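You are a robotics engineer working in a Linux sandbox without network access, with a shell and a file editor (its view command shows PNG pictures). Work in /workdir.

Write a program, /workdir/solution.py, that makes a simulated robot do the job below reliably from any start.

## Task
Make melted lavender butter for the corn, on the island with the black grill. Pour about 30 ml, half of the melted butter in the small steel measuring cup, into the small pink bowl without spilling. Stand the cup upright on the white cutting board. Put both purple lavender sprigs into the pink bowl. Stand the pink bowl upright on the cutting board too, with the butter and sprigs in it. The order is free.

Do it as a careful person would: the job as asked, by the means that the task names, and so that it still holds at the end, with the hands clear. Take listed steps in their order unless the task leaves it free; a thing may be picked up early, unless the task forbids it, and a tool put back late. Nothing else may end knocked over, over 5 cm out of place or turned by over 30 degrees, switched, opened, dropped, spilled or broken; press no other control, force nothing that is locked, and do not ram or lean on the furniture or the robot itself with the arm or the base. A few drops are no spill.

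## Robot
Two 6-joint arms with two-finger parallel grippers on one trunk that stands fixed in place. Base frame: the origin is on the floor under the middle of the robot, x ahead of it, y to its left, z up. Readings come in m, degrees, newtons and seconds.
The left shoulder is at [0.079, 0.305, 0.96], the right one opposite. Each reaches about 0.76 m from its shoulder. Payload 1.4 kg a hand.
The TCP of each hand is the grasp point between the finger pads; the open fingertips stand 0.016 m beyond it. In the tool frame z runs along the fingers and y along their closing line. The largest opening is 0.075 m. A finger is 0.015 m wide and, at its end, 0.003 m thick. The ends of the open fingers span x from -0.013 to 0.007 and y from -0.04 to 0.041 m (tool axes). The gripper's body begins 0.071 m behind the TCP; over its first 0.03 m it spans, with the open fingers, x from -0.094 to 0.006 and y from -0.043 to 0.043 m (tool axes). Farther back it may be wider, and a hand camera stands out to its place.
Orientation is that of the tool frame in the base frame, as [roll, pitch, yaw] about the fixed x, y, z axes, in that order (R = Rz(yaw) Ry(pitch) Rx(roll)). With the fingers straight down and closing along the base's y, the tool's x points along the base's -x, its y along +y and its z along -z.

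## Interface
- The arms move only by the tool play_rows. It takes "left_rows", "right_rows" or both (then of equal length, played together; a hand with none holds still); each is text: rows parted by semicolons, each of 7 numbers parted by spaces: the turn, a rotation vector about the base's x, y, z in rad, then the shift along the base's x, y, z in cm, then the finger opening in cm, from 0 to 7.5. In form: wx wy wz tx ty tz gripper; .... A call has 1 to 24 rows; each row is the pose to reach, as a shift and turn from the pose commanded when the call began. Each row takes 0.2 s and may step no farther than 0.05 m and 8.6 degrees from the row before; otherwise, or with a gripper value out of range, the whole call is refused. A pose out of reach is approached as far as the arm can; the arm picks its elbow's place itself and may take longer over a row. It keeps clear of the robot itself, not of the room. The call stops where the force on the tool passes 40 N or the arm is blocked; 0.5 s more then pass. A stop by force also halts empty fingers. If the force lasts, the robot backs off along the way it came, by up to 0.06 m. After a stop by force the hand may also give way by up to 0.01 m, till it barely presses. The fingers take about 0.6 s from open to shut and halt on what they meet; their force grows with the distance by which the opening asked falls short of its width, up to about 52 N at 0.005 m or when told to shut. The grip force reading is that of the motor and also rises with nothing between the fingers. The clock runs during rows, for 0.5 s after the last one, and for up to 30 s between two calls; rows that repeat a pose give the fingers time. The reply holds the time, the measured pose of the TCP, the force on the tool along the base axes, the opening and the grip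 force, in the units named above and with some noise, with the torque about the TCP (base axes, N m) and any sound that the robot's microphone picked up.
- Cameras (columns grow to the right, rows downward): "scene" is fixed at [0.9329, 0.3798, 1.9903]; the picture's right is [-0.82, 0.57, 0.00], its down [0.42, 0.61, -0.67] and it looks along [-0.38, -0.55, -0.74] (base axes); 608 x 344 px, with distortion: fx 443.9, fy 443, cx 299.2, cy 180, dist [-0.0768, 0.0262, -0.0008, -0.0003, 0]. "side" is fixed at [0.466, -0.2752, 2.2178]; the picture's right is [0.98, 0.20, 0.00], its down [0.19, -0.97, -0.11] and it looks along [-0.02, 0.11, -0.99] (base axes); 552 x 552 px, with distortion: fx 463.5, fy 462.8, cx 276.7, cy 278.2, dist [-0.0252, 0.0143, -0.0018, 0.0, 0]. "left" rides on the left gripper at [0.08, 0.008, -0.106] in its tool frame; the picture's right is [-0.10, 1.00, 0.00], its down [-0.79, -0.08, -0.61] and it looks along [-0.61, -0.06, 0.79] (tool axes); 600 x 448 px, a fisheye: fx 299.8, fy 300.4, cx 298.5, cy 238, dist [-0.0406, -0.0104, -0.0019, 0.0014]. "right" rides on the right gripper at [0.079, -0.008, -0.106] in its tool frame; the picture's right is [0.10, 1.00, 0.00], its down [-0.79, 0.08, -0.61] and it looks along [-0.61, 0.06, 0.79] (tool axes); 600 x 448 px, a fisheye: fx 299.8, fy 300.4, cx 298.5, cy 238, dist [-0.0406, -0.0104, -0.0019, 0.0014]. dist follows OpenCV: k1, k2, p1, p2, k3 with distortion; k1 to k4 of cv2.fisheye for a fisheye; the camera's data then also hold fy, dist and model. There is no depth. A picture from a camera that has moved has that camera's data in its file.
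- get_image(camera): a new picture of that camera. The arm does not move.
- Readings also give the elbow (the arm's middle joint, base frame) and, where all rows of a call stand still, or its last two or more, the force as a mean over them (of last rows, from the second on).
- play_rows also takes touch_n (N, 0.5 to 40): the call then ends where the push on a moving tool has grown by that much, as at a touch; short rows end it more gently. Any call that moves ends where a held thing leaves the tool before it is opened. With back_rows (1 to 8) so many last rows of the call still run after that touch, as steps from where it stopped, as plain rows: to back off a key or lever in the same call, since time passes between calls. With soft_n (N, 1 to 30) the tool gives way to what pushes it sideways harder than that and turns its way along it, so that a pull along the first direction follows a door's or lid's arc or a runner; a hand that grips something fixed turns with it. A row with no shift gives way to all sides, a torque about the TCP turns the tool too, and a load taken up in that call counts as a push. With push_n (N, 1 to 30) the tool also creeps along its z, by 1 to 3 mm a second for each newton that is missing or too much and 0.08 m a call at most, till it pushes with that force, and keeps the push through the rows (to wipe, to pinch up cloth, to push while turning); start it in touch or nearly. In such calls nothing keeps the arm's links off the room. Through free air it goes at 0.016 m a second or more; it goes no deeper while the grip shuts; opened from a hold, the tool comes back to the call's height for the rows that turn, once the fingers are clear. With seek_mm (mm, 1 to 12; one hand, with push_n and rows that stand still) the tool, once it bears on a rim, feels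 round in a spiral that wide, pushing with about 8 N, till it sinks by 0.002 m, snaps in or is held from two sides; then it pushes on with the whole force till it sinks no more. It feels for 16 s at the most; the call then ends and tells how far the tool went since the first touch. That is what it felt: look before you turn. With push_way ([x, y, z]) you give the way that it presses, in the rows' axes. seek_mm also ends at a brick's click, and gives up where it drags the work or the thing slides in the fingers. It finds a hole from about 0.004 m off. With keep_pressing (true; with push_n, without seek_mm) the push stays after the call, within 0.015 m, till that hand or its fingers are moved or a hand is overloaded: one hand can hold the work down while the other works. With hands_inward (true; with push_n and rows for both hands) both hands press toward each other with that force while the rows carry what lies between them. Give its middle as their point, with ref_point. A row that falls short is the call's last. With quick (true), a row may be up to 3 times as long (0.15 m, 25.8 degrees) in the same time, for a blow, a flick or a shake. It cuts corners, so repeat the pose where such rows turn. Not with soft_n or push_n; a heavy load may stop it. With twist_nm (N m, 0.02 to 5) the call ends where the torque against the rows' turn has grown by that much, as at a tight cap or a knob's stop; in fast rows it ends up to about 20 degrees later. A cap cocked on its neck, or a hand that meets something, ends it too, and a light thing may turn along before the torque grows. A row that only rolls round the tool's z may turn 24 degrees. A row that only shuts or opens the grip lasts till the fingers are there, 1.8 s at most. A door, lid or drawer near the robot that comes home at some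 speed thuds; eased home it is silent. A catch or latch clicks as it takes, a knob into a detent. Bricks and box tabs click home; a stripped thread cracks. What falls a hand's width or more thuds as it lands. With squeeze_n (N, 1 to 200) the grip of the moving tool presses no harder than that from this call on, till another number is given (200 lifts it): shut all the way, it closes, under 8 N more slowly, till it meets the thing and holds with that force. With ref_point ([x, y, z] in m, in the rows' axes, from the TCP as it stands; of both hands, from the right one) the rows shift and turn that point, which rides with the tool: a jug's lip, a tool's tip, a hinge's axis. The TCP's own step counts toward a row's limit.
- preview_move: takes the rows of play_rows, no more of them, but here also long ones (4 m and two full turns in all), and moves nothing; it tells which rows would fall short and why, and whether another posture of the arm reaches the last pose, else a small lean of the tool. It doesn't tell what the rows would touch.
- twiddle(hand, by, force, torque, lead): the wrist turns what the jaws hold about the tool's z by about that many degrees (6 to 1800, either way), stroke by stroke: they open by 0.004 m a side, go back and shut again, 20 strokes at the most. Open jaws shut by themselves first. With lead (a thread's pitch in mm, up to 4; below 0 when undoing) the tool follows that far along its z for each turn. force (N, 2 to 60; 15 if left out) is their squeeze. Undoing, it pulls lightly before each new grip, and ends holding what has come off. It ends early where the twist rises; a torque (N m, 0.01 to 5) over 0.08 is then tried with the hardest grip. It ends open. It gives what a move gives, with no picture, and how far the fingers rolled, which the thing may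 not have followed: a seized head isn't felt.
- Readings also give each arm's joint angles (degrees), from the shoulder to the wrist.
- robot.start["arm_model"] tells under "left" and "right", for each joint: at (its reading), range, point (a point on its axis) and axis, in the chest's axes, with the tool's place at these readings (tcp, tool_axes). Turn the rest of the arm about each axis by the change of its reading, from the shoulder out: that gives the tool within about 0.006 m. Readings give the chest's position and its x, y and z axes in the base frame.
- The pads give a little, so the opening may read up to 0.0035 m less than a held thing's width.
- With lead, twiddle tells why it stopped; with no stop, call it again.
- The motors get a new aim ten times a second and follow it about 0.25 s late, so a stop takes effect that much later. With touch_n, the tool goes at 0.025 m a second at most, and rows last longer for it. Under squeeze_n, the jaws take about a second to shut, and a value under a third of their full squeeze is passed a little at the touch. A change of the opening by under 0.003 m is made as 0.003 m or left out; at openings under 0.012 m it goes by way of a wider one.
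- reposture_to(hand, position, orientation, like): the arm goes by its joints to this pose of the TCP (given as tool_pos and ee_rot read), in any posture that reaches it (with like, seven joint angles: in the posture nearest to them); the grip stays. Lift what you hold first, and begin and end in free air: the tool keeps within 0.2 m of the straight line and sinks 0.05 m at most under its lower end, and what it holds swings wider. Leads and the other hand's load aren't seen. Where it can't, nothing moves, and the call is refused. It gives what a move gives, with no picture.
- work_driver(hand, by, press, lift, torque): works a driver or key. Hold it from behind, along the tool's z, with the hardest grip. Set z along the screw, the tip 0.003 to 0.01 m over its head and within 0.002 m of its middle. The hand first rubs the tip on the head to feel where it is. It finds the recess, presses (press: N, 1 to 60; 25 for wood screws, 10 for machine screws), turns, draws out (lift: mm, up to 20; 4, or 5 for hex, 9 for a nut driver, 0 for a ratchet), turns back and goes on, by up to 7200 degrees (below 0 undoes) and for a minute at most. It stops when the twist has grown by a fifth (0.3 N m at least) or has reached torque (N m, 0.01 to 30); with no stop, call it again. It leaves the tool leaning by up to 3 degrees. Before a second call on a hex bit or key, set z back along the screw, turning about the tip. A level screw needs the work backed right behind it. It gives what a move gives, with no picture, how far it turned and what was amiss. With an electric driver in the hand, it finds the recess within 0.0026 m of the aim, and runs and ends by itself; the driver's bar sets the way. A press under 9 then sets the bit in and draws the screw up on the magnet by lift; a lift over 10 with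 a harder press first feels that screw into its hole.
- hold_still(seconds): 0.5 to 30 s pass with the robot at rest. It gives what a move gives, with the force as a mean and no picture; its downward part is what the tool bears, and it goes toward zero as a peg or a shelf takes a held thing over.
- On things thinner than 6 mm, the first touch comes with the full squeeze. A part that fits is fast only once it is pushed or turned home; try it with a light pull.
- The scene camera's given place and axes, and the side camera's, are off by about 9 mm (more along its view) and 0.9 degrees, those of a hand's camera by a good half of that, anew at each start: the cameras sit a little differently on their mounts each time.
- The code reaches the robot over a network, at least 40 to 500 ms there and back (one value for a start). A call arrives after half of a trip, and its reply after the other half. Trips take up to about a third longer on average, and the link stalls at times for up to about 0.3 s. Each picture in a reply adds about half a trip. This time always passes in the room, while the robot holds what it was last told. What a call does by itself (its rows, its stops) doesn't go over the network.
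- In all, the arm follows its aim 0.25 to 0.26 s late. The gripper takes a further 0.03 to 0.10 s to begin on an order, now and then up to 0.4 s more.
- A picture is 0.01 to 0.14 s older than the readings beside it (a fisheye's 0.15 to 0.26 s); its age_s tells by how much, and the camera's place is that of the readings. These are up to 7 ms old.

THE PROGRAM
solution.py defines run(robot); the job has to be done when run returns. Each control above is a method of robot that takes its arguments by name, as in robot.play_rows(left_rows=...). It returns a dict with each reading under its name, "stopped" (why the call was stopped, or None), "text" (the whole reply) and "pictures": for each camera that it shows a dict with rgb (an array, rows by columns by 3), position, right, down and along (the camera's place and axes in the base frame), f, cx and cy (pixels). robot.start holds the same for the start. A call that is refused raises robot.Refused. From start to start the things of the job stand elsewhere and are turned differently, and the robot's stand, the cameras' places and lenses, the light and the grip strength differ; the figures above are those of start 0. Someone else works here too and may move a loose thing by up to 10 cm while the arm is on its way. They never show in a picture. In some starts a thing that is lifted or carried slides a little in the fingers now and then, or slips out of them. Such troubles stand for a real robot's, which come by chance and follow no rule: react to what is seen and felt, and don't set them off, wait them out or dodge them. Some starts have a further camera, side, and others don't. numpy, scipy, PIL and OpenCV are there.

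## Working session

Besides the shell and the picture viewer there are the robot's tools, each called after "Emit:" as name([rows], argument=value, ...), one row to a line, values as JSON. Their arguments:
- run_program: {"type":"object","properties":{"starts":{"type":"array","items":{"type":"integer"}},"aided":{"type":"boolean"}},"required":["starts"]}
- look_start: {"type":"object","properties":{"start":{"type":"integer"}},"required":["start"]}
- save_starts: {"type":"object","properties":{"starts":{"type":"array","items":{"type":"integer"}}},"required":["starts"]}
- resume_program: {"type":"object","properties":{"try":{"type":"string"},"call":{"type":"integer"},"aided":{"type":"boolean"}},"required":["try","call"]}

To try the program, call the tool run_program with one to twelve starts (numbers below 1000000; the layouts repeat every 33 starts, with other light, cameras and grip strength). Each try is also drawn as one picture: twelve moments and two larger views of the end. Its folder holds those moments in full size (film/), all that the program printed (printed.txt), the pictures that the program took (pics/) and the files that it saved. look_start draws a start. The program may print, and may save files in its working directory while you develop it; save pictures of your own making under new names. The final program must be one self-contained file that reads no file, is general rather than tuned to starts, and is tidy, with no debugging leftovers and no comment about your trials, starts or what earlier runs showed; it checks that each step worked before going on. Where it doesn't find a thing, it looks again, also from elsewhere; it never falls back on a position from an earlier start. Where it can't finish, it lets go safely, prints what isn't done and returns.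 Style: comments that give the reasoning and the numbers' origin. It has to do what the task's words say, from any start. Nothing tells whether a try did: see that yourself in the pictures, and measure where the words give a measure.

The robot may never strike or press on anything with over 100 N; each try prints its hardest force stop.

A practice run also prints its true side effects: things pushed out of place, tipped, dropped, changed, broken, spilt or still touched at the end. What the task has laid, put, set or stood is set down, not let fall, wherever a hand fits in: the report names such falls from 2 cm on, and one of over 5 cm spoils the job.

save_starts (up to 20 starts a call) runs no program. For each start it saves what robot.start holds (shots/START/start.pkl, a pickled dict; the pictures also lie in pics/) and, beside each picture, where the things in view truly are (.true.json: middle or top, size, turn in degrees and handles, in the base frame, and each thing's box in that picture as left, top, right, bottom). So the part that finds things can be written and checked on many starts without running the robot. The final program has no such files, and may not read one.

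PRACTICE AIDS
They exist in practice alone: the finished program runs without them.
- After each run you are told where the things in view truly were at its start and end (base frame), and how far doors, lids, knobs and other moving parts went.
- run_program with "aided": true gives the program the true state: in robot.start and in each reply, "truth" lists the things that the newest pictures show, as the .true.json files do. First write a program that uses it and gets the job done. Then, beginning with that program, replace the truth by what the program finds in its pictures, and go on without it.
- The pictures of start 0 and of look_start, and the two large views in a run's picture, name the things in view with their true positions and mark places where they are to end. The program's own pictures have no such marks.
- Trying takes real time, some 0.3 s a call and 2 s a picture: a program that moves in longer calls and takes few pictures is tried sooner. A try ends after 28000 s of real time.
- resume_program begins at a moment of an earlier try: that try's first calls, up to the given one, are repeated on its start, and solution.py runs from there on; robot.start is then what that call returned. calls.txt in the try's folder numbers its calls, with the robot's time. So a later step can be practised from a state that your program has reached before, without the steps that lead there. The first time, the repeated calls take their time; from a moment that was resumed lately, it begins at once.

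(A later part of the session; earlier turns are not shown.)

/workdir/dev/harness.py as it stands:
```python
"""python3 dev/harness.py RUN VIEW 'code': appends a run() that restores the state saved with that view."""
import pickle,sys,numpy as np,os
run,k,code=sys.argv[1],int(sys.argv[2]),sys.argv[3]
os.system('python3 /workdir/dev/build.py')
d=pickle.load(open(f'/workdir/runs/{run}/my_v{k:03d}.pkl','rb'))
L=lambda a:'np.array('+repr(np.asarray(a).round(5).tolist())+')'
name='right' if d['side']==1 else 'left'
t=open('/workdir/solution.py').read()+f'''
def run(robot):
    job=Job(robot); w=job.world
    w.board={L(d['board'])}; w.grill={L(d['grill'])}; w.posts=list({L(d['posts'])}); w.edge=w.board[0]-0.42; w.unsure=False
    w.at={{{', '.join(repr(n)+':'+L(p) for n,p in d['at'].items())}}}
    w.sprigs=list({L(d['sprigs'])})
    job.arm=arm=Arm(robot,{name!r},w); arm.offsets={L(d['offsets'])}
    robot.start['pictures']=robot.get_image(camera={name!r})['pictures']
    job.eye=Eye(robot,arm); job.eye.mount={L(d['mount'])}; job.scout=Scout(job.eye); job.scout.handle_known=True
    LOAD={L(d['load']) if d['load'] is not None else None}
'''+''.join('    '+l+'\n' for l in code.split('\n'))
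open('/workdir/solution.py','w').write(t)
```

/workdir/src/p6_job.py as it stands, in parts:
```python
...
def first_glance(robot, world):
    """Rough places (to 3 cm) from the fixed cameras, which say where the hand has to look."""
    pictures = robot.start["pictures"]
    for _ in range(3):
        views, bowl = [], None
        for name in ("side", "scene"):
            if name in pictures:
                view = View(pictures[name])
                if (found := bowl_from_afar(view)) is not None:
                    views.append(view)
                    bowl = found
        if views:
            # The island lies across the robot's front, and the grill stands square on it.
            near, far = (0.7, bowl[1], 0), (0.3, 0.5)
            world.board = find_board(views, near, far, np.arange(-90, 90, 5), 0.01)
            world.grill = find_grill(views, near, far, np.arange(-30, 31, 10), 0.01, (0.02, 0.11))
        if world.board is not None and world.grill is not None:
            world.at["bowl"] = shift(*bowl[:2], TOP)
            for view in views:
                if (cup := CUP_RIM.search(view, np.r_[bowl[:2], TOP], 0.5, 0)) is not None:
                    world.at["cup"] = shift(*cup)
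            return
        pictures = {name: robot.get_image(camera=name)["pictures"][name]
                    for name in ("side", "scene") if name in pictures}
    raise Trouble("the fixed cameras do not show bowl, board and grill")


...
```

```bash
cd /workdir; sed -n 618,826p src/p6_job.py; sed -n 150,250p src/p3_arm.py; grep -n "SPRIG" src/p1_geometry.py src/p2_world.py src/p3_arm.py src/p5_plans.py | head -20
```

```text
    # -- sprigs ------------------------------------------------------------------------------
    def sprig_plan(self):
        """Puts first a sprig that can be taken; gives the grasp, and the pull if it is a rake."""
        sprigs = self.world.sprigs
        # A pinch snaps a sprig round, which can flick one that lies close by. So the one nearer
        # to the island's edge goes first: what it hits flies inward.
        sprigs.sort(key=lambda pose: pose[0, 3])
        for best in (best_sprig_grasp, best_rake):
            for _ in sprigs:
                if (plan := best(self.eye, sprigs[0], sprigs[1:])) is not None:
                    return plan[1:]
                sprigs.reverse()
        raise Trouble("the hand does not get at the sprig")

    def come_over_sprig(self):
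        """Brings the fingers over a sprig as it lies now; gives the plan, or None for no sprig."""
        arm, world, scout = self.arm, self.world, self.scout
        for count in range(TRIES):
            if not world.sprigs and not scout.locate_sprig():
                return None
            grasp, pull = self.sprig_plan()
            planned = world.sprigs[0]
            hover = arm.solve(over_sprig(arm, planned @ grasp))
            arm.opening = SPRIG_OPENING if pull is None else 0
            arm.go(hover)
            view = self.eye.look()
            scout.spot(BOWL, view, passing=True)
            if not scout.spot_sprigs(view, 0.13):
                debug('not seen from hover')
                if not scout.locate_sprig():
                    return None
                arm.go(hover)
            sprig = world.sprigs[0]
            room = sprig_room(self.eye, sprig, grasp, arm.opening)[0]
            debug('hover sprig', (inverse(planned) @ sprig)[:3, 3], angle_between(planned, sprig), room, 'along skew pitch lean', np.r_[1000 * apply(grasp, [(0, 0, 0.016)])[0, 0], wrap(2 * heading(grasp[:2, 1]) - 180) / 2, -np.degrees(np.arcsin(grasp[2, :2]))].round(), pull)
            if length((sprig - planned)[:2, 3]) > 2 * MOVED or room <= 0:
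                continue
            # From low down the fingers hide some or all of it, so that look only counts for a move.
            arm.slide(over_sprig(arm, sprig @ grasp, 0.35), 0.01, 1, STEADY)
            seen = scout.spot_sprigs(self.eye.look(), 0.13)
            debug('low look sprig', world.sprigs[0] is not sprig, (inverse(sprig) @ world.sprigs[0])[:3, 3], angle_between(sprig, world.sprigs[0]))
            # Along the sprig, a look tells its place only half as well as across it.
            moved = length((inverse(sprig) @ world.sprigs[0])[:2, 3] * [0.5, 1]) > MOVED
            if (seen or count > 0) and not moved:
                world.sprigs[0] = sprig
                return grasp, pull
            arm.rise(0.05)
        raise Trouble("the sprig does not stay in its place")

    def move_sprig(self):
        arm, world = self.arm, self.world
        if (plan := self.come_over_sprig()) is None:
            # One that slipped out of the fingers may have fallen into the bowl.
            if not self.bowl_shows(len(world.laid) + 1):
                raise Trouble("no loose sprig was found")
            world.laid.append(0)
            return
        (grasp, pull), sprig = plan, world.sprigs[0]
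        tool = sprig @ grasp
        arm.slide(shift(z=0.018) @ tool, 0.0015)
        if not arm.press(tool[2, 3] - 0.012):
            raise Trouble("the fingers do not meet the worktop")
        debug('pressed', (inverse(sprig) @ arm.pose @ inverse(grasp))[:3, 3])
        if pull is not None:
            steps = np.outer(sprig[:3, :3] @ pull, np.linspace(0, 1, 15)[1:])
            arm.play(np.eye(4), shift(*steps), push_n=3, push_way=[0, 0, -1])
            debug('raked', (inverse(sprig) @ arm.pose @ inverse(grasp))[:3, 3])
            arm.rise(SPRIG_HOVER)
            world.sprigs[0] = sprig @ shift(*pull)
            self.scout.locate_sprig()
            debug('now at', (inverse(sprig) @ world.sprigs[0])[:3, 3], angle_between(sprig, world.sprigs[0]))
            if from_sprigs(apply(sprig, SPRIG_BALLS[:, :3]), world.sprigs).max() < MOVED:
                raise Trouble("the sprig did not come along")
            return
        # A leaning hand rests on one fingertip, which lifts as it closes: so press in between.
        arm.grip(0.013)
        arm.press(tool[2, 3] - 0.012)
        debug('rest', arm.pose[2, 3], arm.reply[arm.name + "_ft_force"])
        # The full squeeze, which comes under 6 mm, can break a sprig, and it is hardly thicker.
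        # So the fingers shut gently: slowly, as they do under 8 N, and not dragging on the top.
        arm.ease_off()
        debug('eased', arm.pose[2, 3], arm.reply[arm.name + "_ft_force"])
        arm.grip(0, 6)
        debug('width', arm.width)
        debug('tight', arm.width)
        arm.load = held_sprig(grasp)
        arm.check_load()
        debug('draw', (clear_of_bowl(arm, arm.pose) - arm.pose)[:3, 3])
        # An end that lies under the bowl would tip it over on the way up.
        self.pinch = clear_of_bowl(arm, arm.pose)
        arm.slide(self.pinch, 0.004, 2)
        arm.rise(SPRIG_HOVER)
        self.lay_sprig()
        self.check_sprigs()

    def lay_sprig(self):
        arm, world, trust = self.arm, self.world, False
        for _ in range(TRIES):
            bowl = world.at["bowl"]
            room, tool = best_release(arm, arm.load.pose, world.laid, arm.pose)
            if room < 0:
                raise Trouble("the hand does not get into the bowl")
            # It is carried just over the rim, so that it would not fall far if it slipped.
            over = tool @ arm.load.pose
            over[2, 3] = bowl[2, 3] + BOWL_HEIGHT + 0.013
            try:
                way = arm.way_with_load(over)
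            except Trouble:
                # A big turn may only be possible joint by joint.
                way = arm.way_to(arm.solve(over @ inverse(arm.load.pose)))
            arm.follow(way)
            debug('over', (arm.pose @ arm.load.pose)[2, 3] - TOP)
            view = self.eye.look()
            seen = self.scout.spot(BOWL, view) is not None or BOWL_RIM.is_at(view, bowl[:3, 3])
            if not (seen or trust):
                debug('bowl not seen under sprig')
                # The camera may be level with the rim: then a look from elsewhere has to do.
                self.scout.locate(BOWL)
                trust = True
            elif self.stays(BOWL, bowl):
                break
            debug('hover bowl', (world.at["bowl"] - bowl)[:3, 3])
        else:
            raise Trouble("the bowl does not stay in its place")
        debug('release', room, arm.width)
        tool = world.at["bowl"] @ inverse(bowl) @ tool
        arm.slide(shift(z=0.025) @ tool, 0.003, 2)
        arm.slide(tool, tries=2)
        world.laid.append(heading((arm.pose @ arm.load.pose)[:2, 0]))
        world.sprigs.pop(0)
        self.release()
        arm.rise(0.06)

    def return_sprig(self):
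        """Takes the held sprig down to where it lay, or beside that if the bowl is there now."""
        arm = self.arm
        tool = clear_of_bowl(arm, self.pinch)
        arm.go(arm.solve(over_sprig(arm, tool)))
        arm.slide(shift(z=0.012) @ tool, 0.004, 2, STEADY)
        self.world.sprigs[0] = tool @ arm.load.pose

    # -- checking and recovering -------------------------------------------------------------
    def bowl_shows(self, count):
        return any(sprigs_in_bowl(*sighting) >= count for sighting in self.scout.into_bowl(3))

    def check_sprigs(self):
        """Tells whether the bowl shows all sprigs that were laid into it."""
        count = len(self.world.laid)
        if count == 0 or self.bowl_shows(count):
            return True
        # One sprig may hide the other, so it counts as missing only if it is clearly seen outside.
        if self.scout.sweep(3 - count, 0.42):
            self.world.laid.pop()
            raise Trouble("a sprig lies outside the bowl")
        return False

    def inspect(self):
        """Looks at everything once more; what is amiss then counts as not done."""
        world, scout = self.world, self.scout
        middle = (world.at["bowl"] + world.at["cup"])[:2, 3] / 2
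        scout.find_board_again(scout.tour(surround(middle, 0.2, 0), (0.3, 0.55), 2))
        scout.locate(CUP)
        scout.locate(BOWL)
        if not self.check_sprigs():
            print("Not sure: a sprig that was laid is seen neither in the bowl nor outside it.")
        debug('inspect', world.board, {k: (v[:3, 3], inside_board(v[:3, 3], world.board).round(3)) for k, v in world.at.items()})

    def attempt(self, action, *arguments):
        """Does one thing of a recovery, whose other things have to follow in any case."""
        try:
            action(*arguments)
        except self.troubles as trouble:
            print(f"While recovering: {trouble}.")
            debug('TROUBLE in recovery', trouble)

    def recover(self):
        """Stands down what the hand still holds, takes the hand up, and looks what has moved."""
        arm = self.arm
        if self.held is not None:
            vessel, origin = self.held
            # A vessel goes back if it has only just been lifted, or is to be taken again:
            # at its old place the hand is known to get at it.
            back = (length((arm.pose @ arm.load.pose - origin)[:2, 3]) < 0.03
                    or vessel is CUP and self.pour in self.left_to_do())
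            ways = (lambda: self.stand(origin), self.stand_on_board)
            for way in ways if back else ways[::-1]:
                if self.held is not None and arm.width > EMPTY:
                    self.attempt(way)
        elif arm.load is not None and arm.width > EMPTY:
            self.attempt(self.return_sprig)
        if arm.load is not None and arm.width > EMPTY:
            self.attempt(arm.press, TOP)
        self.attempt(self.release)
        self.attempt(arm.rise, max(TOP + 0.13 - arm.pose[2, 3], 0.02))
        for vessel in (BOWL, CUP):
            self.attempt(self.scout.locate, vessel)


def run(robot):
    job = Job(robot)
    try:
        job.prepare()
    except job.troubles as trouble:
        print(f"Cannot begin: {trouble}.")
    else:
        job.work()
    for name in job.left_to_do().values():
        print(f"Not done: {name}.")

    # -- moving ------------------------------------------------------------------------------
    def play(self, start, poses, **options):
        """Plays rows that lead from the pose start through these poses."""
        rows = [[*Rotation.from_matrix(pose[:3, :3] @ start[:3, :3].T).as_rotvec(),
                 *100 * (pose[:3, 3] - start[:3, 3]), 100 * self.opening] for pose in poses]
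        text = "; ".join(" ".join(f"{value:.4f}" for value in row) for row in rows)
        reply = self.robot.play_rows(**{self.name + "_rows": text}, **options)
        self.note(reply)
        if reply["stopped"]:
            raise Trouble(f"the arm was stopped: {reply['stopped']}")
        self.check_load()

    def check_load(self):
        # Empty fingers read under 0.8 mm; the thinnest hold, on the cup's wall, reads 2 mm.
        if self.load is not None and self.width < EMPTY:
            raise Trouble("the fingers hold nothing")

    def follow(self, path, pace=FREE):
        """Goes along a path of joint angles that begins at the present ones, easing in and out.

        Rows count from the last command, so whatever lead that has for a load's sag is kept.
        """
        path = np.asarray(path) - self.offsets
        if not np.isfinite(path).all():
            raise Trouble("a way leads out of the arm's reach")
        senses = [self.sense]
        for step in np.diff(path, axis=0):
            senses.append(np.clip(senses[-1] + step / 0.3, -1, 1))
        path, self.sense = path + FRICTION * senses, senses[-1]
        poses = tool_pose(self.side, path)
        steps = np.maximum(length(np.diff(poses[:, :3, 3], axis=0)) / pace[0],
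                           angle_between(poses[:-1], poses[1:]) / pace[1])
        done, start = np.r_[0, np.cumsum(steps + 1e-6)], poses[0]
        # A call has 24 rows at the most, and easing takes up to a third of them.
        calls = int(np.ceil(done[-1] / 16))
        for begin in np.arange(calls) * done[-1] / calls:
            count = int(np.ceil(1.45 * done[-1] / calls))
            speeds = np.minimum(np.sin(np.pi * (np.arange(count) + 0.5) / count), 0.6)
            marks = begin + np.cumsum(speeds) / speeds.sum() * done[-1] / calls
            rows = tool_pose(self.side, np.stack([np.interp(marks, done, q) for q in path.T], -1))
            self.play(start, rows)
            start = rows[-1]
            # To fall short by no more than the joints sag does no harm.
            debug('miss', (self.read_pose - start)[:3, 3], angle_between(self.read_pose, start), [v for k, v in self.reply.items() if "out of reach" in k]) if length((self.read_pose - start)[:3, 3]) > 0.012 or any("out of reach" in key for key in self.reply) else 0
            if (any("out of reach" in key for key in self.reply)
                    and mismatch(self.read_pose, start) > 0.01):
                raise Trouble("a pose was out of the arm's reach")

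    def go(self, goal):
        """Goes to the joint angles goal through free air."""
        self.follow(self.way_to(goal))

    def slide(self, goal, within=0.002, tries=4, pace=CREEP):
        """Moves the tool straight to a pose, and goes on while friction or sag leave it short."""
        for _ in range(tries):
            if mismatch(self.pose, goal) < within:
                return
            self.follow(self.solve(blend(self.pose, goal, np.linspace(0, 1, 12))), pace)

    def rise(self, height, pace=STEADY):
        """Goes straight up, or up and back along the fingers, as far as the arm reaches."""
        up, back = grid(height * np.array([1, 0.75, 0.5, 0.25]), (0, 0.02, 0.04))
        # Empty fingers begin close to what they let go, but a load has to be clear on its way too.
        shares = np.array([1] if self.load is None else [0.5, 0.75, 1])
        ways = shift(z=np.outer(up, shares)) @ self.pose @ shift(z=-np.outer(back, shares))
        room = self.room(self.solve(ways), load=self.load, load_touches=("top",)).min(1)
        goal = ways[np.argmax(np.minimum(room, SAFE) + 0.1 * up - 0.02 * back), -1]
        if self.reach_left(self.solve(goal)) > 1:
            self.slide(goal, 0.008, 2, pace)

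    def stay(self, rows, **options):
        self.play(np.eye(4), [np.eye(4)] * rows, **options)

    def press(self, lowest):
        """Sinks with a light push till the tool rests on something, or is below lowest."""
        while (height := self.pose[2, 3]) > lowest:
            # Through free air, four such rows sink by about 18 mm.
            self.stay(4, push_n=3, push_way=[0, 0, -1])
            if height - self.pose[2, 3] < 0.004:
                return True
        return False

    def ease_off(self):
        """Takes the push off a tool that rests on something, but does not lift it."""
        # The soft joints take up about 10 mm of the command before the tool comes free.
        resting = self.pose[2, 3]
        for _ in range(4):
            if self.pose[2, 3] < resting + 0.0005:
                self.play(np.eye(4), [shift(z=0.002)])
        # A joint that stuck may come free with a jump.
        if self.pose[2, 3] > resting + 0.0015:
            self.press(resting - 0.01)

    def grip(self, opening, squeeze=200):
        self.opening = opening
        self.stay(3, squeeze_n=squeeze)

    def wait(self, seconds):
        self.note(self.robot.hold_still(seconds=seconds))
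        self.check_load()
src/p1_geometry.py:225:SPRIG_BALLS = np.array([(x, 0, 0, 0.004) for x in np.linspace(-0.053, 0.053, 7)])
src/p2_world.py:37:    lines = [from_line(points, *apply(sprig, SPRIG_BALLS[[0, -1], :3])) for sprig in sprigs]
src/p5_plans.py:11:SPRIG_OPENING = 0.028
src/p5_plans.py:12:SPRIG_HOVER = 0.085     # above the bowl's rim, wherever someone may put the bowl
src/p5_plans.py:161:    return shift(-share * back[..., 0], -share * back[..., 1], share * SPRIG_HOVER) @ tools
src/p5_plans.py:169:    seen = eye.sight(opening)(tools[..., 2, :, :], apply(sprig, SPRIG_BALLS[1:, :3]))
src/p5_plans.py:177:    return Load(inverse(grasp) @ shift(along) @ turn("z", skew) @ shift(-along), SPRIG_BALLS)
src/p5_plans.py:191:    room, seen = sprig_room(eye, sprig, grasps, SPRIG_OPENING)
src/p5_plans.py:192:    tips = apply(sprig @ grasps, fingertips(SPRIG_OPENING))
src/p5_plans.py:213:    before = world.distance(apply(sprig, SPRIG_BALLS[:, :3]), ("top",))
src/p5_plans.py:224:        gaps = world.distance(apply(after, SPRIG_BALLS[:, :3]), ("top",))
src/p5_plans.py:239:        swept = apply(blend(sprig, after, np.linspace(0, 1, 8)), SPRIG_BALLS[:, :3])
src/p5_plans.py:251:    points = apply(tools @ arm.load.pose, SPRIG_BALLS[:, :3])
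src/p5_plans.py:254:                      points[:, len(SPRIG_BALLS) // 2, 0] - arm.world.edge - 0.01)
```

```bash
cd /workdir; sed -n 120,209p runs/089_start490/calls.txt | tr '\n' ';' | sed 's/play_rows/P/g; s/hold_still/H/g; s/get_image/I/g'; ls dev; cat dev/pinch_stats.py
```

```text
120 242.0 s P;121 243.4 s P;122 244.8 s P;123 246.2 s P;124 246.9 s P;125 247.8 s P;126 248.6 s P;127 249.4 s P;128 250.8 s P;129 252.9 s P;130 256.4 s P;131 257.5 s H;132 257.6 s I;133 259.6 s P;134 260.6 s P;135 262.8 s P;136 263.8 s P;137 265.2 s P;138 266.6 s P;139 268.3 s P;140 269.3 s H;141 269.4 s I;142 272.2 s P;143 273.3 s H;144 273.4 s I;145 276.2 s P;146 277.2 s H;147 277.3 s I;148 279.4 s P;149 280.4 s P;150 281.8 s P;151 283.2 s P;152 284.6 s P;153 286.0 s P;154 287.4 s P;155 288.2 s P;156 289.0 s P;157 289.8 s P;158 290.6 s P;159 292.7 s P;160 294.9 s P;161 297.0 s P;162 299.7 s P;163 300.8 s H;164 300.9 s I;165 302.5 s P;166 304.3 s P;167 305.9 s P;168 307.4 s P;169 308.9 s P;170 310.0 s H;171 310.1 s I;172 311.9 s P;173 312.9 s H;174 313.0 s I;175 314.5 s P;176 315.6 s H;177 315.6 s I;178 316.9 s P;179 319.3 s P;180 320.7 s P;181 323.3 s P;182 324.5 s P;183 329.7 s P;184 331.1 s P;185 332.3 s P;186 334.1 s P;187 335.5 s P;188 336.9 s P;189 338.3 s P;190 339.7 s P;191 340.7 s P;192 342.5 s P;193 343.6 s H;194 343.7 s I;195 345.6 s P;196 346.7 s H;197 346.8 s I;198 350.6 s P;199 351.7 s H;200 351.8 s I;201 355.4 s P;202 356.5 s H;203 356.6 s I;204 359.2 s P;205 360.3 s H;206 360.4 s I;207 362.6 s P;208 363.7 s H;209 363.8 s I;__pycache__
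base.py
build.py
coll.py
crop.py
ed.py
errmodel.py
errmodel2.py
exp2.py
feas.py
final_v12.py
grip_test.py
grip_test2.py
grip_test3.py
harness.py
kin0.py
lib.py
mkexp.py
mont.py
off.py
p1tmp.py
p2tmp.py
pinch.sh
pinch2.py
pinch2.sh
pinch2.txt
pinch_stats.py
posefit.py
slide_test.py
slip_stats.py
t_edge.py
t_feas.py
t_flat.py
t_fp.py
t_fp_show.py
t_grill.py
t_lines.py
t_low.py
t_low2.py
t_moved.py
t_moved2.py
t_moved3.py
t_pairs.py
t_posts.py
t_seeds.py
t_sprigway.py
table.py
table2.py
zoom.py
import glob,re,numpy as np,sys
lo=int(sys.argv[1]); rows=[]
for f in sorted(glob.glob('/workdir/runs/*_start*/log.txt')):
    n=int(f.split('/')[3][:3])
    if n<lo or 45<=n<=62: continue
    L=open(f).read().splitlines()
    plan=None; pr=None
    for i,l in enumerate(L):
        if 'hover sprig' in l:
            m=re.search(r'lean \[([^\]]*)\]',l)
            plan=[float(x) for x in m.group(1).split()] if m else None
        if '] pressed' in l:
            pr=[float(x) for x in re.search(r'pressed \[([^\]]*)\]',l).group(1).split()]
        m=re.search(r'\] width ([\d.e-]+)',l)
        if m and plan and i+1<len(L) and 'tight' in L[i+1]:
            rows.append((n,int(f.split('start')[1].split('/')[0]),*plan,*[1000*x for x in pr],1000*float(m.group(1)),1000*float(L[i+1].split()[-1])))
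R=np.array(rows); print(R.shape)
np.set_printoptions(precision=1,suppress=True,linewidth=200)
for a,p in sorted({(r[2],r[4]) for r in R}):
    w=np.sort(R[(R[:,2]==a)&(R[:,4]==p),-2]); print(a,p,len(w),w)
d=R[:,-2]-R[:,-1]; print(np.histogram(d,bins=[-1,0,0.25,0.55,0.85,1.5,2.5,7])); print(R[d>0.8][:,[0,1,-2,-1]])
```

```bash
cd /workdir; sed -n 100,121p runs/089_start490/calls.txt | tr '\n' ';' | sed 's/play_rows/P/g; s/hold_still/H/g; s/get_image/I/g'; echo; cat dev/pinch2.txt | head -40; cat > solution.py <<'E'
def run(robot):
    s = robot.start
    print({k: s[k] for k in s if k.startswith("right") and "joint" not in k and "elbow" not in k}, s["t"])
E
```

```text
100 215.4 s P;101 217.0 s P;102 217.8 s P;103 219.6 s P;104 220.7 s H;105 220.7 s I;106 224.1 s P;107 225.2 s H;108 225.3 s I;109 228.0 s P;110 229.0 s H;111 229.1 s I;112 232.3 s P;113 233.4 s H;114 233.4 s I;115 236.4 s P;116 237.2 s P;117 238.2 s P;118 239.2 s P;119 240.6 s P;120 242.0 s P;121 243.4 s P;
job.poured=30; w.laid=[0]; w.sprigs=w.sprigs[:1]
rng=np.random.default_rng(SEED); scout=job.scout; home=w.sprigs[0][:3,3].copy()
V=VARIANTS; res={k:[] for k in range(len(V))}; state={}; orig=robot.get_image; tilts=[]
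class R:
    def __getattr__(s,n): return getattr(robot,n)
    def get_image(s,**k):
        r=orig(**k); t=[t for t in r['truth'] if 'sprig' in t['name'] and length(np.array(t['centre'][:2])-w.at['bowl'][:2,3])>0.06]
        state['t']=t[0] if t else None; return r
job.eye.robot=R(); done=bad=0
for trial in range(3*COUNT):
    if done>=COUNT: break
    ok=False
    for _ in range(300):
        along,skew,pitch,lean=0,0,rng.choice([-10,10,10,20,20,30,40,40]),rng.choice([0,0,0,0,0,4,-4,8,-8])
        grasp=sprig_grasps(np.array(along),np.array(skew),np.array(pitch),np.array(lean),np.array(rng.choice([0,180])))
        room,seen=sprig_room(job.eye,w.sprigs[0],grasp,SPRIG_OPENING)
        if room>0.005 and seen>0.5: ok=True; break
    if not ok: print('no grasp'); break
    try:
        arm.opening=SPRIG_OPENING
        arm.go(arm.solve(over_sprig(arm,w.sprigs[0]@grasp)))
        before=w.sprigs[0]
        if not scout.spot_sprigs(job.eye.look(),0.1):
            if state['t'] is None: print('lost'); break
            yaw=min((state['t']['yaw'],state['t']['yaw']+180),key=lambda y:abs(wrap(y-heading(before[:2,0]))))
            w.sprigs[0]=shift(*state['t']['centre'][:2],TOP+0.004)@turn('z',yaw)
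        tilt=state['t']['tilt'] if state['t'] else -1; tilts.append(tilt)
        flat=tilt in (0,180) or abs(tilt-90)>60
        flat=True
        tool=w.sprigs[0]@grasp
        arm.slide(over_sprig(arm,tool,0.35),0.01,1,STEADY)
        arm.slide(shift(z=0.018)@tool,0.0015)
        arm.press(tool[2,3]-0.012)
        out=[]; k=done%len(V)
        for opening,squeeze,press in (V[k] if flat else [(0.013,200,3),(0,6,0)]):
            try:
                arm.grip(opening,squeeze)
                if press: arm.stay(4,push_n=press,push_way=[0,0,-1])
            except Trouble as t: out.append("L" if "left the tool" in str(t) else "X")
            if opening<0.012: out.append(f"{arm.width*1e4:.0f}/{arm.reply[arm.name+'_gripper_force']:.0f}")
```

Emit:
resume_program(try="089_start490", call=149)

```text
start 490: the program ran to its end; ended at 280 s after 0 calls; force stops 0; side effects: lavender sprig broken; picture: runs/090_start490/film.png
truly, at the start (base frame, m): measuring cup middle [0.442, -0.53, 0.946], turned -99.0 degrees; small bowl middle [0.484, -0.242, 0.957], turned 90.0 degrees; cutting board top [0.716, -0.452, 0.924], turned 90.0 degrees; lavender sprig middle [0.326, -0.182, 0.924], turned -172.0 degrees; pink bowl top [0.484, -0.242, 0.927], turned 90.0 degrees; lavender sprig middle [0.363, -0.21, 0.924], turned -180.0 degrees; teaspoon middle [0.325, -0.383, 0.928], turned -83.0 degrees; electric grill cord middle [0.449, 0.484, 0.93]; corn cob middle [0.428, 0.048, 1.077], turned -90.0 degrees; corn cob middle [0.504, 0.076, 1.076], turned 90.0 degrees; grill plate middle [0.542, 0.078, 1.048], turned 90.0 degrees; chicken thigh middle [0.603, 0.168, 1.066]; electric grill middle [0.542, 0.078, 0.98], turned 90.0 degrees; jar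 cap middle [0.525, -0.659, 1.032], turned 117.0 degrees; lavender jar middle [0.525, -0.659, 0.976], turned 117.0 degrees; tongs middle [0.647, 0.385, 0.935], turned -170.0 degrees
truly, at the end (base frame, m): measuring cup middle [0.644, -0.548, 0.95], turned -116.0 degrees; small bowl middle [0.484, -0.242, 0.957], turned 90.0 degrees; cutting board top [0.716, -0.452, 0.924], turned 90.0 degrees; lavender sprig middle [0.485, -0.241, 0.959], turned -141.0 degrees; pink bowl top [0.484, -0.242, 0.927], turned 90.0 degrees; lavender sprig middle [0.363, -0.21, 0.924], turned -180.0 degrees; teaspoon middle [0.325, -0.383, 0.928], turned -83.0 degrees; electric grill cord middle [0.449, 0.484, 0.93]; corn cob middle [0.428, 0.048, 1.077], turned -90.0 degrees; corn cob middle [0.504, 0.076, 1.076], turned 90.0 degrees; chicken drumstick middle [0.579, -0.004, 1.066]; grill plate middle [0.542, 0.078, 1.048], turned 90.0 degrees; chicken thigh middle [0.603, 0.168, 1.066]; electric grill middle [0.542, 0.078, 0.98], turned 90.0 degrees; tongs middle [0.647, 0.385, 0.935], turned -170.0 degrees; chicken thigh middle [0.652, -0.009, 1.065]
{'right_tool_pos': [0.3649, -0.2099, 0.9541], 'right_ee_rot': [179.2, 30.5, 178.2], 'right_ft_force': [-1.9, -0.3, 0.0], 'right_torque': [0.05, 0.04, 0.01], 'right_width': 0.0277, 'right_gripper_force': 0.1} 280.4
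```

Emit:
resume_program(try="089_start490", call=127)

```text
start 490: the program ran to its end; ended at 249 s after 0 calls; force stops 0; side effects: none; picture: runs/091_start490/film.png
truly, at the start (base frame, m): measuring cup middle [0.442, -0.53, 0.946], turned -99.0 degrees; small bowl middle [0.484, -0.242, 0.957], turned 90.0 degrees; cutting board top [0.716, -0.452, 0.924], turned 90.0 degrees; lavender sprig middle [0.326, -0.182, 0.924], turned -172.0 degrees; pink bowl top [0.484, -0.242, 0.927], turned 90.0 degrees; lavender sprig middle [0.363, -0.21, 0.924], turned -180.0 degrees; teaspoon middle [0.325, -0.383, 0.928], turned -83.0 degrees; electric grill cord middle [0.449, 0.484, 0.93]; corn cob middle [0.428, 0.048, 1.077], turned -90.0 degrees; corn cob middle [0.504, 0.076, 1.076], turned 90.0 degrees; grill plate middle [0.542, 0.078, 1.048], turned 90.0 degrees; chicken thigh middle [0.603, 0.168, 1.066]; electric grill middle [0.542, 0.078, 0.98], turned 90.0 degrees; jar cap middle [0.525, -0.659, 1.032], turned 117.0 degrees; lavender jar middle [0.525, -0.659, 0.976], turned 117.0 degrees; tongs middle [0.647, 0.385, 0.935], turned -170.0 degrees
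truly, at the end (base frame, m): measuring cup middle [0.644, -0.548, 0.95], turned -116.0 degrees; small bowl middle [0.484, -0.242, 0.957], turned 90.0 degrees; cutting board top [0.716, -0.452, 0.924], turned 90.0 degrees; lavender sprig middle [0.326, -0.182, 0.924], turned -172.0 degrees; pink bowl top [0.484, -0.242, 0.927], turned 90.0 degrees; lavender sprig middle [0.363, -0.21, 0.924], turned -180.0 degrees; teaspoon middle [0.325, -0.383, 0.928], turned -83.0 degrees; electric grill cord middle [0.449, 0.484, 0.93]; corn cob middle [0.428, 0.048, 1.077], turned -90.0 degrees; corn cob middle [0.504, 0.076, 1.076], turned 90.0 degrees; grill plate middle [0.542, 0.078, 1.048], turned 90.0 degrees; chicken drumstick middle [0.579, -0.004, 1.066]; chicken thigh middle [0.603, 0.168, 1.066]; electric grill middle [0.542, 0.078, 0.98], turned 90.0 degrees; tongs middle [0.647, 0.385, 0.935], turned -170.0 degrees; chicken thigh middle [0.652, -0.009, 1.065]
{'right_tool_pos': [0.3372, -0.1796, 0.9372], 'right_ee_rot': [179.5, 12.3, -173.4], 'right_ft_force': [-1.5, -0.6, -0.1], 'right_torque': [0.01, -0.03, -0.01], 'right_width': 0.013, 'right_gripper_force': 0.1} 249.4
```

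Emit:
resume_program(try="089_start490", call=128)

```text
start 490: the program ran to its end; ended at 251 s after 0 calls; force stops 0; side effects: lavender sprig broken; lavender sprig is still touched; picture: runs/092_start490/film.png
truly, at the start (base frame, m): measuring cup middle [0.442, -0.53, 0.946], turned -99.0 degrees; small bowl middle [0.484, -0.242, 0.957], turned 90.0 degrees; cutting board top [0.716, -0.452, 0.924], turned 90.0 degrees; lavender sprig middle [0.326, -0.182, 0.924], turned -172.0 degrees; pink bowl top [0.484, -0.242, 0.927], turned 90.0 degrees; lavender sprig middle [0.363, -0.21, 0.924], turned -180.0 degrees; teaspoon middle [0.325, -0.383, 0.928], turned -83.0 degrees; electric grill cord middle [0.449, 0.484, 0.93]; corn cob middle [0.428, 0.048, 1.077], turned -90.0 degrees; corn cob middle [0.504, 0.076, 1.076], turned 90.0 degrees; grill plate middle [0.542, 0.078, 1.048], turned 90.0 degrees; chicken thigh middle [0.603, 0.168, 1.066]; electric grill middle [0.542, 0.078, 0.98], turned 90.0 degrees; jar cap middle [0.525, -0.659, 1.032], turned 117.0 degrees; lavender jar middle [0.525, -0.659, 0.976], turned 117.0 degrees; tongs middle [0.647, 0.385, 0.935], turned -170.0 degrees
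truly, at the end (base frame, m): measuring cup middle [0.644, -0.548, 0.95], turned -116.0 degrees; small bowl middle [0.484, -0.242, 0.957], turned 90.0 degrees; cutting board top [0.716, -0.452, 0.924], turned 90.0 degrees; lavender sprig middle [0.326, -0.183, 0.925], turned -172.0 degrees; pink bowl top [0.484, -0.242, 0.927], turned 90.0 degrees; lavender sprig middle [0.363, -0.21, 0.924], turned -180.0 degrees; teaspoon middle [0.325, -0.383, 0.928], turned -83.0 degrees; electric grill cord middle [0.449, 0.484, 0.93]; corn cob middle [0.428, 0.048, 1.077], turned -90.0 degrees; corn cob middle [0.504, 0.076, 1.076], turned 90.0 degrees; grill plate middle [0.542, 0.078, 1.048], turned 90.0 degrees; chicken drumstick middle [0.579, -0.004, 1.066]; chicken thigh middle [0.603, 0.168, 1.066]; electric grill middle [0.542, 0.078, 0.98], turned 90.0 degrees; tongs middle [0.647, 0.385, 0.935], turned -170.0 degrees; chicken thigh middle [0.652, -0.009, 1.065]
{'right_tool_pos': [0.3363, -0.1801, 0.9372], 'right_ee_rot': [179.7, 12.1, -173.3], 'right_ft_force': [-0.6, -0.6, -0.6], 'right_mean force': [-2.0, -1.27, 0.0], 'right_torque': [0.0, 0.01, 0.02], 'right_width': 0.0029, 'right_gripper_force': 54.2} 250.8
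```

```bash
cd /workdir; cp dev/final_v12.py solution.py; sed -n 41,70p dev/pinch2.txt; cat dev/pinch2.sh; cat dev/pinch.sh | head -20; for d in runs/0{45..62}_start*; do echo "== $d: $(grep -h -o 'V=\[.*\]; res' $d/solution.py | cut -c1-200)"; cut -c1-330 $d/printed.txt | tail -5; done 2>/dev/null | head -120
```

```text
        if flat: res[k].append(f't{tilt}p{pitch}l{lean} '+' '.join(out)); done+=1
        thin=arm.width<0.0048; arm.grip(0.028); arm.rise(0.04)
        bad=bad+1 if thin else 0
        if bad>1: break
    except Trouble as t:
        print('trouble',t); job.recover()
print(Counter(tilts))
for k in res: print(V[k],'|'.join(res[k]))
#!/bin/bash
code=$(sed -e "s/SEED/$1/; s/range(N)/range($2)/; s/STEPS/$3/" /tmp/pinch_code2.txt)
python3 /workdir/dev/harness.py 044_start440 31 "$code"
#!/bin/bash
code=$(sed -e "s/SEED/$1/; s/range(N)/range($2)/; s/STEPS/$3/" /tmp/pinch_code.txt)
python3 /workdir/dev/harness.py 044_start440 31 "$code"
== runs/045_start440: 
right_joint angles: [44.4, 12.0, 0.0, 100.5, 45.4, 88.4, -10.6]
right_elbow: [0.1142, -0.2478, 1.2179]
right joints allow a turn about the tool's z of: [130.0, -110.0]
chest position: [-0.0003, 0.0, 0.9601]
chest axes: [[1.0, 0.0, 0.0001], [0.0, 1.0, 0.0], [-0.0001, 0.0, 1.0]]
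== runs/046_start440: 
{'t': 276.9, 'right_tool_pos': [0.4708, -0.0695, 1.0476], 'right_ft_force': [-2.5, -1.5, -1.2], 'right_width': 0.0157, 'right_gripper_force': 0.0}
== runs/047_start440: 
{'t': 307.8, 'right_tool_pos': [0.3924, -0.1515, 0.9345], 'right_ft_force': [-0.7, 0.5, 4.5], 'right_width': 0.0034, 'right_gripper_force': 16.8}
== runs/048_start440: 
{'t': 304.4, 'right_tool_pos': [0.3919, -0.1515, 0.9345], 'right_ft_force': [0.9, 0.5, 5.4], 'right_width': 0.0127, 'right_gripper_force': 0.6}
== runs/049_start440: 
{'t': 306.6, 'right_tool_pos': [0.3925, -0.1515, 0.9345], 'right_ft_force': [-2.8, 0.1, 3.8], 'right_width': 0.0036, 'right_gripper_force': 8.5}
== runs/050_start440: 
0.2 6 {'t': 306.6, 'tool_pos': [0.3927, -0.1515, 0.9345], 'ft_force': [-2.6, -1.2, 5.5], 'width': 0.0036, 'gripper_force': 7.8} []
0.2 6 {'t': 307.9, 'tool_pos': [0.3916, -0.1521, 0.9444], 'ft_force': [1.0, 0.0, -0.8], 'width': 0.0036, 'gripper_force': 8.2} []
== runs/051_start440: 
0.7 200 {'t': 305.8, 'tool_pos': [0.392, -0.1513, 0.9345], 'ft_force': [1.6, -0.2, 5.8], 'width': 0.0075, 'gripper_force': 0.2} []
0.4 200 {'t': 307.0, 'tool_pos': [0.3914, -0.1509, 0.9346], 'ft_force': [-1.2, -0.8, 8.0], 'width': 0.0042, 'gripper_force': 48.0} []
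0.4 200 {'t': 308.0, 'tool_pos': [0.3935, -0.1504, 0.9353], 'ft_force': [-0.5, 0.1, -0.3], 'width': 0.0031, 'gripper_force': 42.4} ['stopped in row 1 (right hand): the held thing left the tool; the commanded pose is now the measured one']
== runs/052_start440: 
0.7 200 {'t': 305.8, 'tool_pos': [0.392, -0.1513, 0.9345], 'ft_force': [1.6, -0.2, 5.8], 'width': 0.0075, 'gripper_force': 0.2} []
0.0 200 {'t': 307.2, 'tool_pos': [0.3928, -0.1505, 0.9348], 'ft_force': [1.6, 0.5, 6.7], 'width': 0.0021, 'gripper_force': 59.6} []
== runs/053_start440: 
1.3 200 {'t': 318.0, 'tool_pos': [0.3937, -0.1507, 0.9347], 'ft_force': [0.6, -0.9, 5.4], 'width': 0.0134, 'gripper_force': 0.0} []
0.45 6 {'t': 319.4, 'tool_pos': [0.3918, -0.1512, 0.9345], 'ft_force': [-1.0, -0.6, 4.7], 'width': 0.0062, 'gripper_force': 8.8} []
0 6 {'t': 320.6, 'tool_pos': [0.3918, -0.1512, 0.9345], 'ft_force': [-0.6, 0.4, 5.1], 'width': 0.0062, 'gripper_force': 9.2} []
0 15 {'t': 322.3, 'tool_pos': [0.3909, -0.1511, 0.9343], 'ft_force': [1.5, -0.1, 6.4], 'width': 0.0036, 'gripper_force': 18.6} []
0 15 {'t': 323.7, 'tool_pos': [0.3925, -0.1514, 0.9439], 'ft_force': [-4.4, -1.7, -3.0], 'width': 0.0036, 'gripper_force': 17.8} []
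== runs/054_start440: 
0.5 6 {'t': 306.5, 'tool_pos': [0.3917, -0.1501, 0.9353], 'ft_force': [-0.8, -1.0, 1.0], 'width': 0.0046, 'gripper_force': 0.9} ['stopped in row 3 (right hand): the held thing left the tool; the commanded pose is now the measured one']
0 15 {'t': 308.4, 'tool_pos': [0.3918, -0.1501, 0.9352], 'ft_force': [-1.3, 0.0, 0.8], 'width': 0.0026, 'gripper_force': 18.6} []
0 15 {'t': 309.8, 'tool_pos': [0.3905, -0.1504, 0.949], 'ft_force': [0.2, 0.2, -2.8], 'width': 0.0026, 'gripper_force': 18.9} []
0 15 {'t': 311.2, 'tool_pos': [0.3919, -0.1505, 0.99], 'ft_force': [-0.4, -0.5, -2.8], 'width': 0.0026, 'gripper_force': 19.7} []
== runs/055_start440: 
  File "solution.py", line 2312, in run
    if not scout.spot_sprigs(job.eye.look(),0.1): scout.locate_sprig(); arm.go(arm.solve(over_sprig(arm,w.sprigs[0]@grasp)))
                                                                                                        ~~~~~~~~^^^
IndexError: list index out of range
== runs/056_start440: 
-12 0 40 0 127/1 46/0 46/1
-12 0 0 0 127/1 43/4 43/4
0 0 20 -4 133/0 46/2 46/2
-12 0 10 8 135/0 60/0 60/0
12 0 40 -4 127/0 68/22 68/22
== runs/057_start440: 
12 -15 0 0 133/0 49/3 49/2
12 0 30 0 130/0 47/4 47/4
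-12 0 10 0 130/1 44/3 44/2
12 0 -20 8 134/1 49/0 49/0
0 -15 0 4 130/1 60/0 59/0
== runs/058_start440: 
12 0 -20 4 134/0 23/4 23/4
unseen
12 0 30 4 134/0 22/5 22/4
unseen
-12 0 0 8 133/0 22/5 22/5
== runs/059_start440: 
18 0 10 0 127/0 39/6 39/6
12 0 10 0 127/1 27/19 26/19
-12 0 10 0 133/0 0/27 0/26
-24 0 10 0 127/0 0/44 0/45
-36 0 10 0 129/0 5/42 5/42
== runs/060_start440: 
0 0 -10 8 126/1 72/0 18/10 18/10
unseen
0 0 -20 0 130/1 62/2 16/30 16/30
unseen
0 0 -20 0 129/2 60/2 16/34 16/33
== runs/061_start440: 
12 0 40 4 55/1 55/1 52/1 32/11 31/9
unseen
0 0 -10 0 49/0 59/0 57/0 27/10 27/10
unseen
0 15 0 4 57/0 55/0 47/0 20/8 20/9
== runs/062_start440: 
0 15 -10 0 62/1 49/0 62/0 59/0 23/9 23/8
unseen
12 0 0 0 68/2 62/5 62/4 64/4
12 0 -20 8 61/0 62/0 52/0 60/0 16/34 16/34
-12 0 40 -8 55/0 52/0 55/0 43/0 18/9 18/10
```

```bash
cd /workdir; python3 dev/pinch_stats.py 63 | cut -c1-400
```

```text
(83, 11)
-8.0 -20.0 3 [4.8 5.4 6.1]
-7.0 10.0 3 [5.5 5.5 5.6]
-7.0 20.0 8 [5.3 5.3 5.6 5.7 5.7 5.9 5.9 6.2]
-7.0 40.0 3 [3.1 5.2 6.3]
-6.0 30.0 5 [5.7 5.9 6.  6.  6.1]
-5.0 -10.0 1 [6.2]
-5.0 10.0 1 [3.5]
-5.0 40.0 7 [0.  0.  5.  5.5 5.8 5.9 6.2]
-4.0 -20.0 1 [5.1]
0.0 -0.0 1 [5.4]
5.0 -20.0 1 [5.9]
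5.0 40.0 10 [0.  5.4 5.6 6.  6.1 6.2 6.2 6.5 6.6 6.7]
6.0 30.0 6 [2.5 5.3 5.9 6.1 6.1 6.4]
7.0 -20.0 1 [2.4]
7.0 10.0 5 [5.4 5.7 5.8 6.1 6.7]
7.0 20.0 12 [3.5 4.7 5.3 5.5 5.5 5.6 5.7 6.1 6.1 6.5 6.5 7. ]
7.0 40.0 5 [0.8 5.  5.9 6.  6. ]
8.0 -20.0 1 [4.]
8.0 -10.0 2 [6.3 6.5]
17.0 -20.0 2 [5.8 6.1]
17.0 20.0 1 [6.2]
17.0 40.0 1 [5.3]
19.0 40.0 3 [4.  4.6 6.5]
(array([ 1, 68, 14,  0,  0,  0,  0]), array([-1. ,  0. ,  0.2,  0.6,  0.8,  1.5,  2.5,  7. ]))
[]
```

```bash
cd /workdir; cat > solution.py <<'E'
def run(robot):
    t=[robot.start["t"]]
    def grip(o, sq, n=3):
        r=robot.play_rows(right_rows="; ".join([f"0 0 0 0 0 0 {o}"]*n), squeeze_n=sq)
        s=f"{r['t']-t[0]:.1f}s {r['right_width']*1e4:.0f}/{r['right_gripper_force']:.0f}"; t[0]=r['t']; return s
    def wait(x):
        r=robot.hold_still(seconds=x); t[0]=r['t']; return f"w {r['right_width']*1e4:.0f}/{r['right_gripper_force']:.0f}"
    print(grip(0,6), wait(0.5), wait(1), grip(0,6))
    out=[]
    for k in range(30):
        grip(1.3,200); out.append(grip(0,6))
    print(" | ".join(out))
E
```

```text
(no output)
```

Emit:
resume_program(try="089_start490", call=127)

```text
start 490: the program ran to its end; ended at 354 s after 64 calls; force stops 0; side effects: lavender sprig broken; lavender sprig is still touched; picture: runs/093_start490/film.png
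truly, at the start (base frame, m): measuring cup middle [0.442, -0.53, 0.946], turned -99.0 degrees; small bowl middle [0.484, -0.242, 0.957], turned 90.0 degrees; cutting board top [0.716, -0.452, 0.924], turned 90.0 degrees; lavender sprig middle [0.326, -0.182, 0.924], turned -172.0 degrees; pink bowl top [0.484, -0.242, 0.927], turned 90.0 degrees; lavender sprig middle [0.363, -0.21, 0.924], turned -180.0 degrees; teaspoon middle [0.325, -0.383, 0.928], turned -83.0 degrees; electric grill cord middle [0.449, 0.484, 0.93]; corn cob middle [0.428, 0.048, 1.077], turned -90.0 degrees; corn cob middle [0.504, 0.076, 1.076], turned 90.0 degrees; grill plate middle [0.542, 0.078, 1.048], turned 90.0 degrees; chicken thigh middle [0.603, 0.168, 1.066]; electric grill middle [0.542, 0.078, 0.98], turned 90.0 degrees; jar cap middle [0.525, -0.659, 1.032], turned 117.0 degrees; lavender jar middle [0.525, -0.659, 0.976], turned 117.0 degrees; tongs middle [0.647, 0.385, 0.935], turned -170.0 degrees
truly, at the end (base frame, m): measuring cup middle [0.644, -0.548, 0.95], turned -116.0 degrees; small bowl middle [0.484, -0.242, 0.957], turned 90.0 degrees; cutting board top [0.716, -0.452, 0.924], turned 90.0 degrees; lavender sprig middle [0.326, -0.182, 0.925], turned -172.0 degrees; pink bowl top [0.484, -0.242, 0.927], turned 90.0 degrees; lavender sprig middle [0.363, -0.21, 0.924], turned -180.0 degrees; teaspoon middle [0.325, -0.383, 0.928], turned -83.0 degrees; electric grill cord middle [0.449, 0.484, 0.93]; corn cob middle [0.428, 0.048, 1.077], turned -90.0 degrees; corn cob middle [0.504, 0.076, 1.076], turned 90.0 degrees; grill plate middle [0.542, 0.078, 1.048], turned 90.0 degrees; chicken drumstick middle [0.579, -0.004, 1.066]; chicken thigh middle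 [0.603, 0.168, 1.066]; electric grill middle [0.542, 0.078, 0.98], turned 90.0 degrees; tongs middle [0.647, 0.385, 0.935], turned -170.0 degrees; chicken thigh middle [0.652, -0.009, 1.065]
1.4s 29/54 w 36/9 w 36/8 1.2s 36/8
1.5s 36/8 | 1.6s 36/7 | 1.6s 40/4 | 1.6s 32/21 | 2.1s 32/9 | 2.1s 29/10 | 1.8s 29/11 | 1.9s 29/10 | 1.9s 29/10 | 2.1s 29/11 | 1.9s 29/11 | 1.9s 29/11 | 1.8s 29/11 | 2.1s 29/10 | 2.3s 29/10 | 1.8s 29/11 | 2.0s 29/10 | 2.3s 29/10 | 2.3s 29/10 | 1.9s 29/10 | 1.9s 29/10 | 2.1s 29/11 | 1.8s 29/11 | 1.9s 29/10 | 1.9s 29/10 | 2.1s 29/11 | 1.9s 29/10 | 2.1s 29/10 | 2.0s 29/10 | 2.1s 29/10
```

```bash
cd /workdir; cat > /tmp/g.py <<'E'
def run(robot):
    t=[robot.start["t"]]
    def grip(o, sq, n=3):
        r=robot.play_rows(right_rows="; ".join([f"0 0 0 0 0 0 {o}"]*n), squeeze_n=sq)
        s=f"({o},{sq}) {r['t']-t[0]:.1f}s {r['right_width']*1e4:.0f}/{r['right_gripper_force']:.0f}"+(" STOP" if r['stopped'] else ""); t[0]=r['t']; return s
    def wait(x):
        r=robot.hold_still(seconds=x); t[0]=r['t']; return f"w {r['right_width']*1e4:.0f}/{r['right_gripper_force']:.0f}"
E
cp /tmp/g.py solution.py; cat >> solution.py <<'E'
    print(grip(0.25,6), wait(0.5), grip(0,6), wait(0.5))
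    for o in (0.25,0.3,0.2,0.25,0.3,0.2):
        print(grip(1.3,200), grip(o,6), grip(0,6))
E
```

```text
(no output)
```

Emit:
resume_program(try="089_start490", call=127)

```text
start 490: the program ran to its end; ended at 279 s after 22 calls; force stops 0; side effects: lavender sprig broken; lavender sprig is still touched; picture: runs/094_start490/film.png
truly, at the start (base frame, m): measuring cup middle [0.442, -0.53, 0.946], turned -99.0 degrees; small bowl middle [0.484, -0.242, 0.957], turned 90.0 degrees; cutting board top [0.716, -0.452, 0.924], turned 90.0 degrees; lavender sprig middle [0.326, -0.182, 0.924], turned -172.0 degrees; pink bowl top [0.484, -0.242, 0.927], turned 90.0 degrees; lavender sprig middle [0.363, -0.21, 0.924], turned -180.0 degrees; teaspoon middle [0.325, -0.383, 0.928], turned -83.0 degrees; electric grill cord middle [0.449, 0.484, 0.93]; corn cob middle [0.428, 0.048, 1.077], turned -90.0 degrees; corn cob middle [0.504, 0.076, 1.076], turned 90.0 degrees; grill plate middle [0.542, 0.078, 1.048], turned 90.0 degrees; chicken thigh middle [0.603, 0.168, 1.066]; electric grill middle [0.542, 0.078, 0.98], turned 90.0 degrees; jar cap middle [0.525, -0.659, 1.032], turned 117.0 degrees; lavender jar middle [0.525, -0.659, 0.976], turned 117.0 degrees; tongs middle [0.647, 0.385, 0.935], turned -170.0 degrees
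truly, at the end (base frame, m): measuring cup middle [0.644, -0.548, 0.95], turned -116.0 degrees; small bowl middle [0.484, -0.242, 0.957], turned 90.0 degrees; cutting board top [0.716, -0.452, 0.924], turned 90.0 degrees; lavender sprig middle [0.326, -0.183, 0.925], turned -172.0 degrees; pink bowl top [0.484, -0.242, 0.927], turned 90.0 degrees; lavender sprig middle [0.363, -0.21, 0.924], turned -180.0 degrees; teaspoon middle [0.325, -0.383, 0.928], turned -83.0 degrees; electric grill cord middle [0.449, 0.484, 0.93]; corn cob middle [0.428, 0.048, 1.077], turned -90.0 degrees; corn cob middle [0.504, 0.076, 1.076], turned 90.0 degrees; grill plate middle [0.542, 0.078, 1.048], turned 90.0 degrees; chicken drumstick middle [0.579, -0.004, 1.066]; chicken thigh middle [0.603, 0.168, 1.066]; electric grill middle [0.542, 0.078, 0.98], turned 90.0 degrees; tongs middle [0.647, 0.385, 0.935], turned -170.0 degrees; chicken thigh middle [0.652, -0.009, 1.065]
(0.25,6) 1.4s 29/54 w 18/60 (0,6) 1.2s 29/10 w 29/10
(1.3,200) 1.4s 126/0 (0.25,6) 1.1s 25/4 STOP (0,6) 1.2s 29/6
(1.3,200) 1.4s 130/0 (0.3,6) 1.4s 43/0 (0,6) 1.4s 29/10
(1.3,200) 1.4s 126/0 (0.2,6) 1.2s 29/7 STOP (0,6) 1.2s 29/6
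(1.3,200) 1.2s 130/0 (0.25,6) 2.1s 29/6 (0,6) 1.2s 29/6
(1.3,200) 1.4s 130/0 (0.3,6) 1.6s 32/2 (0,6) 1.4s 29/11
(1.3,200) 1.3s 126/0 (0.2,6) 1.3s 29/6 STOP (0,6) 1.2s 29/6
```

```bash
cd /workdir; cp /tmp/g.py solution.py; cat >> solution.py <<'E'
    print(grip(1.6,6), grip(1.3,6), wait(0.7), grip(0,6), wait(0.5))
E
```

```text
(no output)
```

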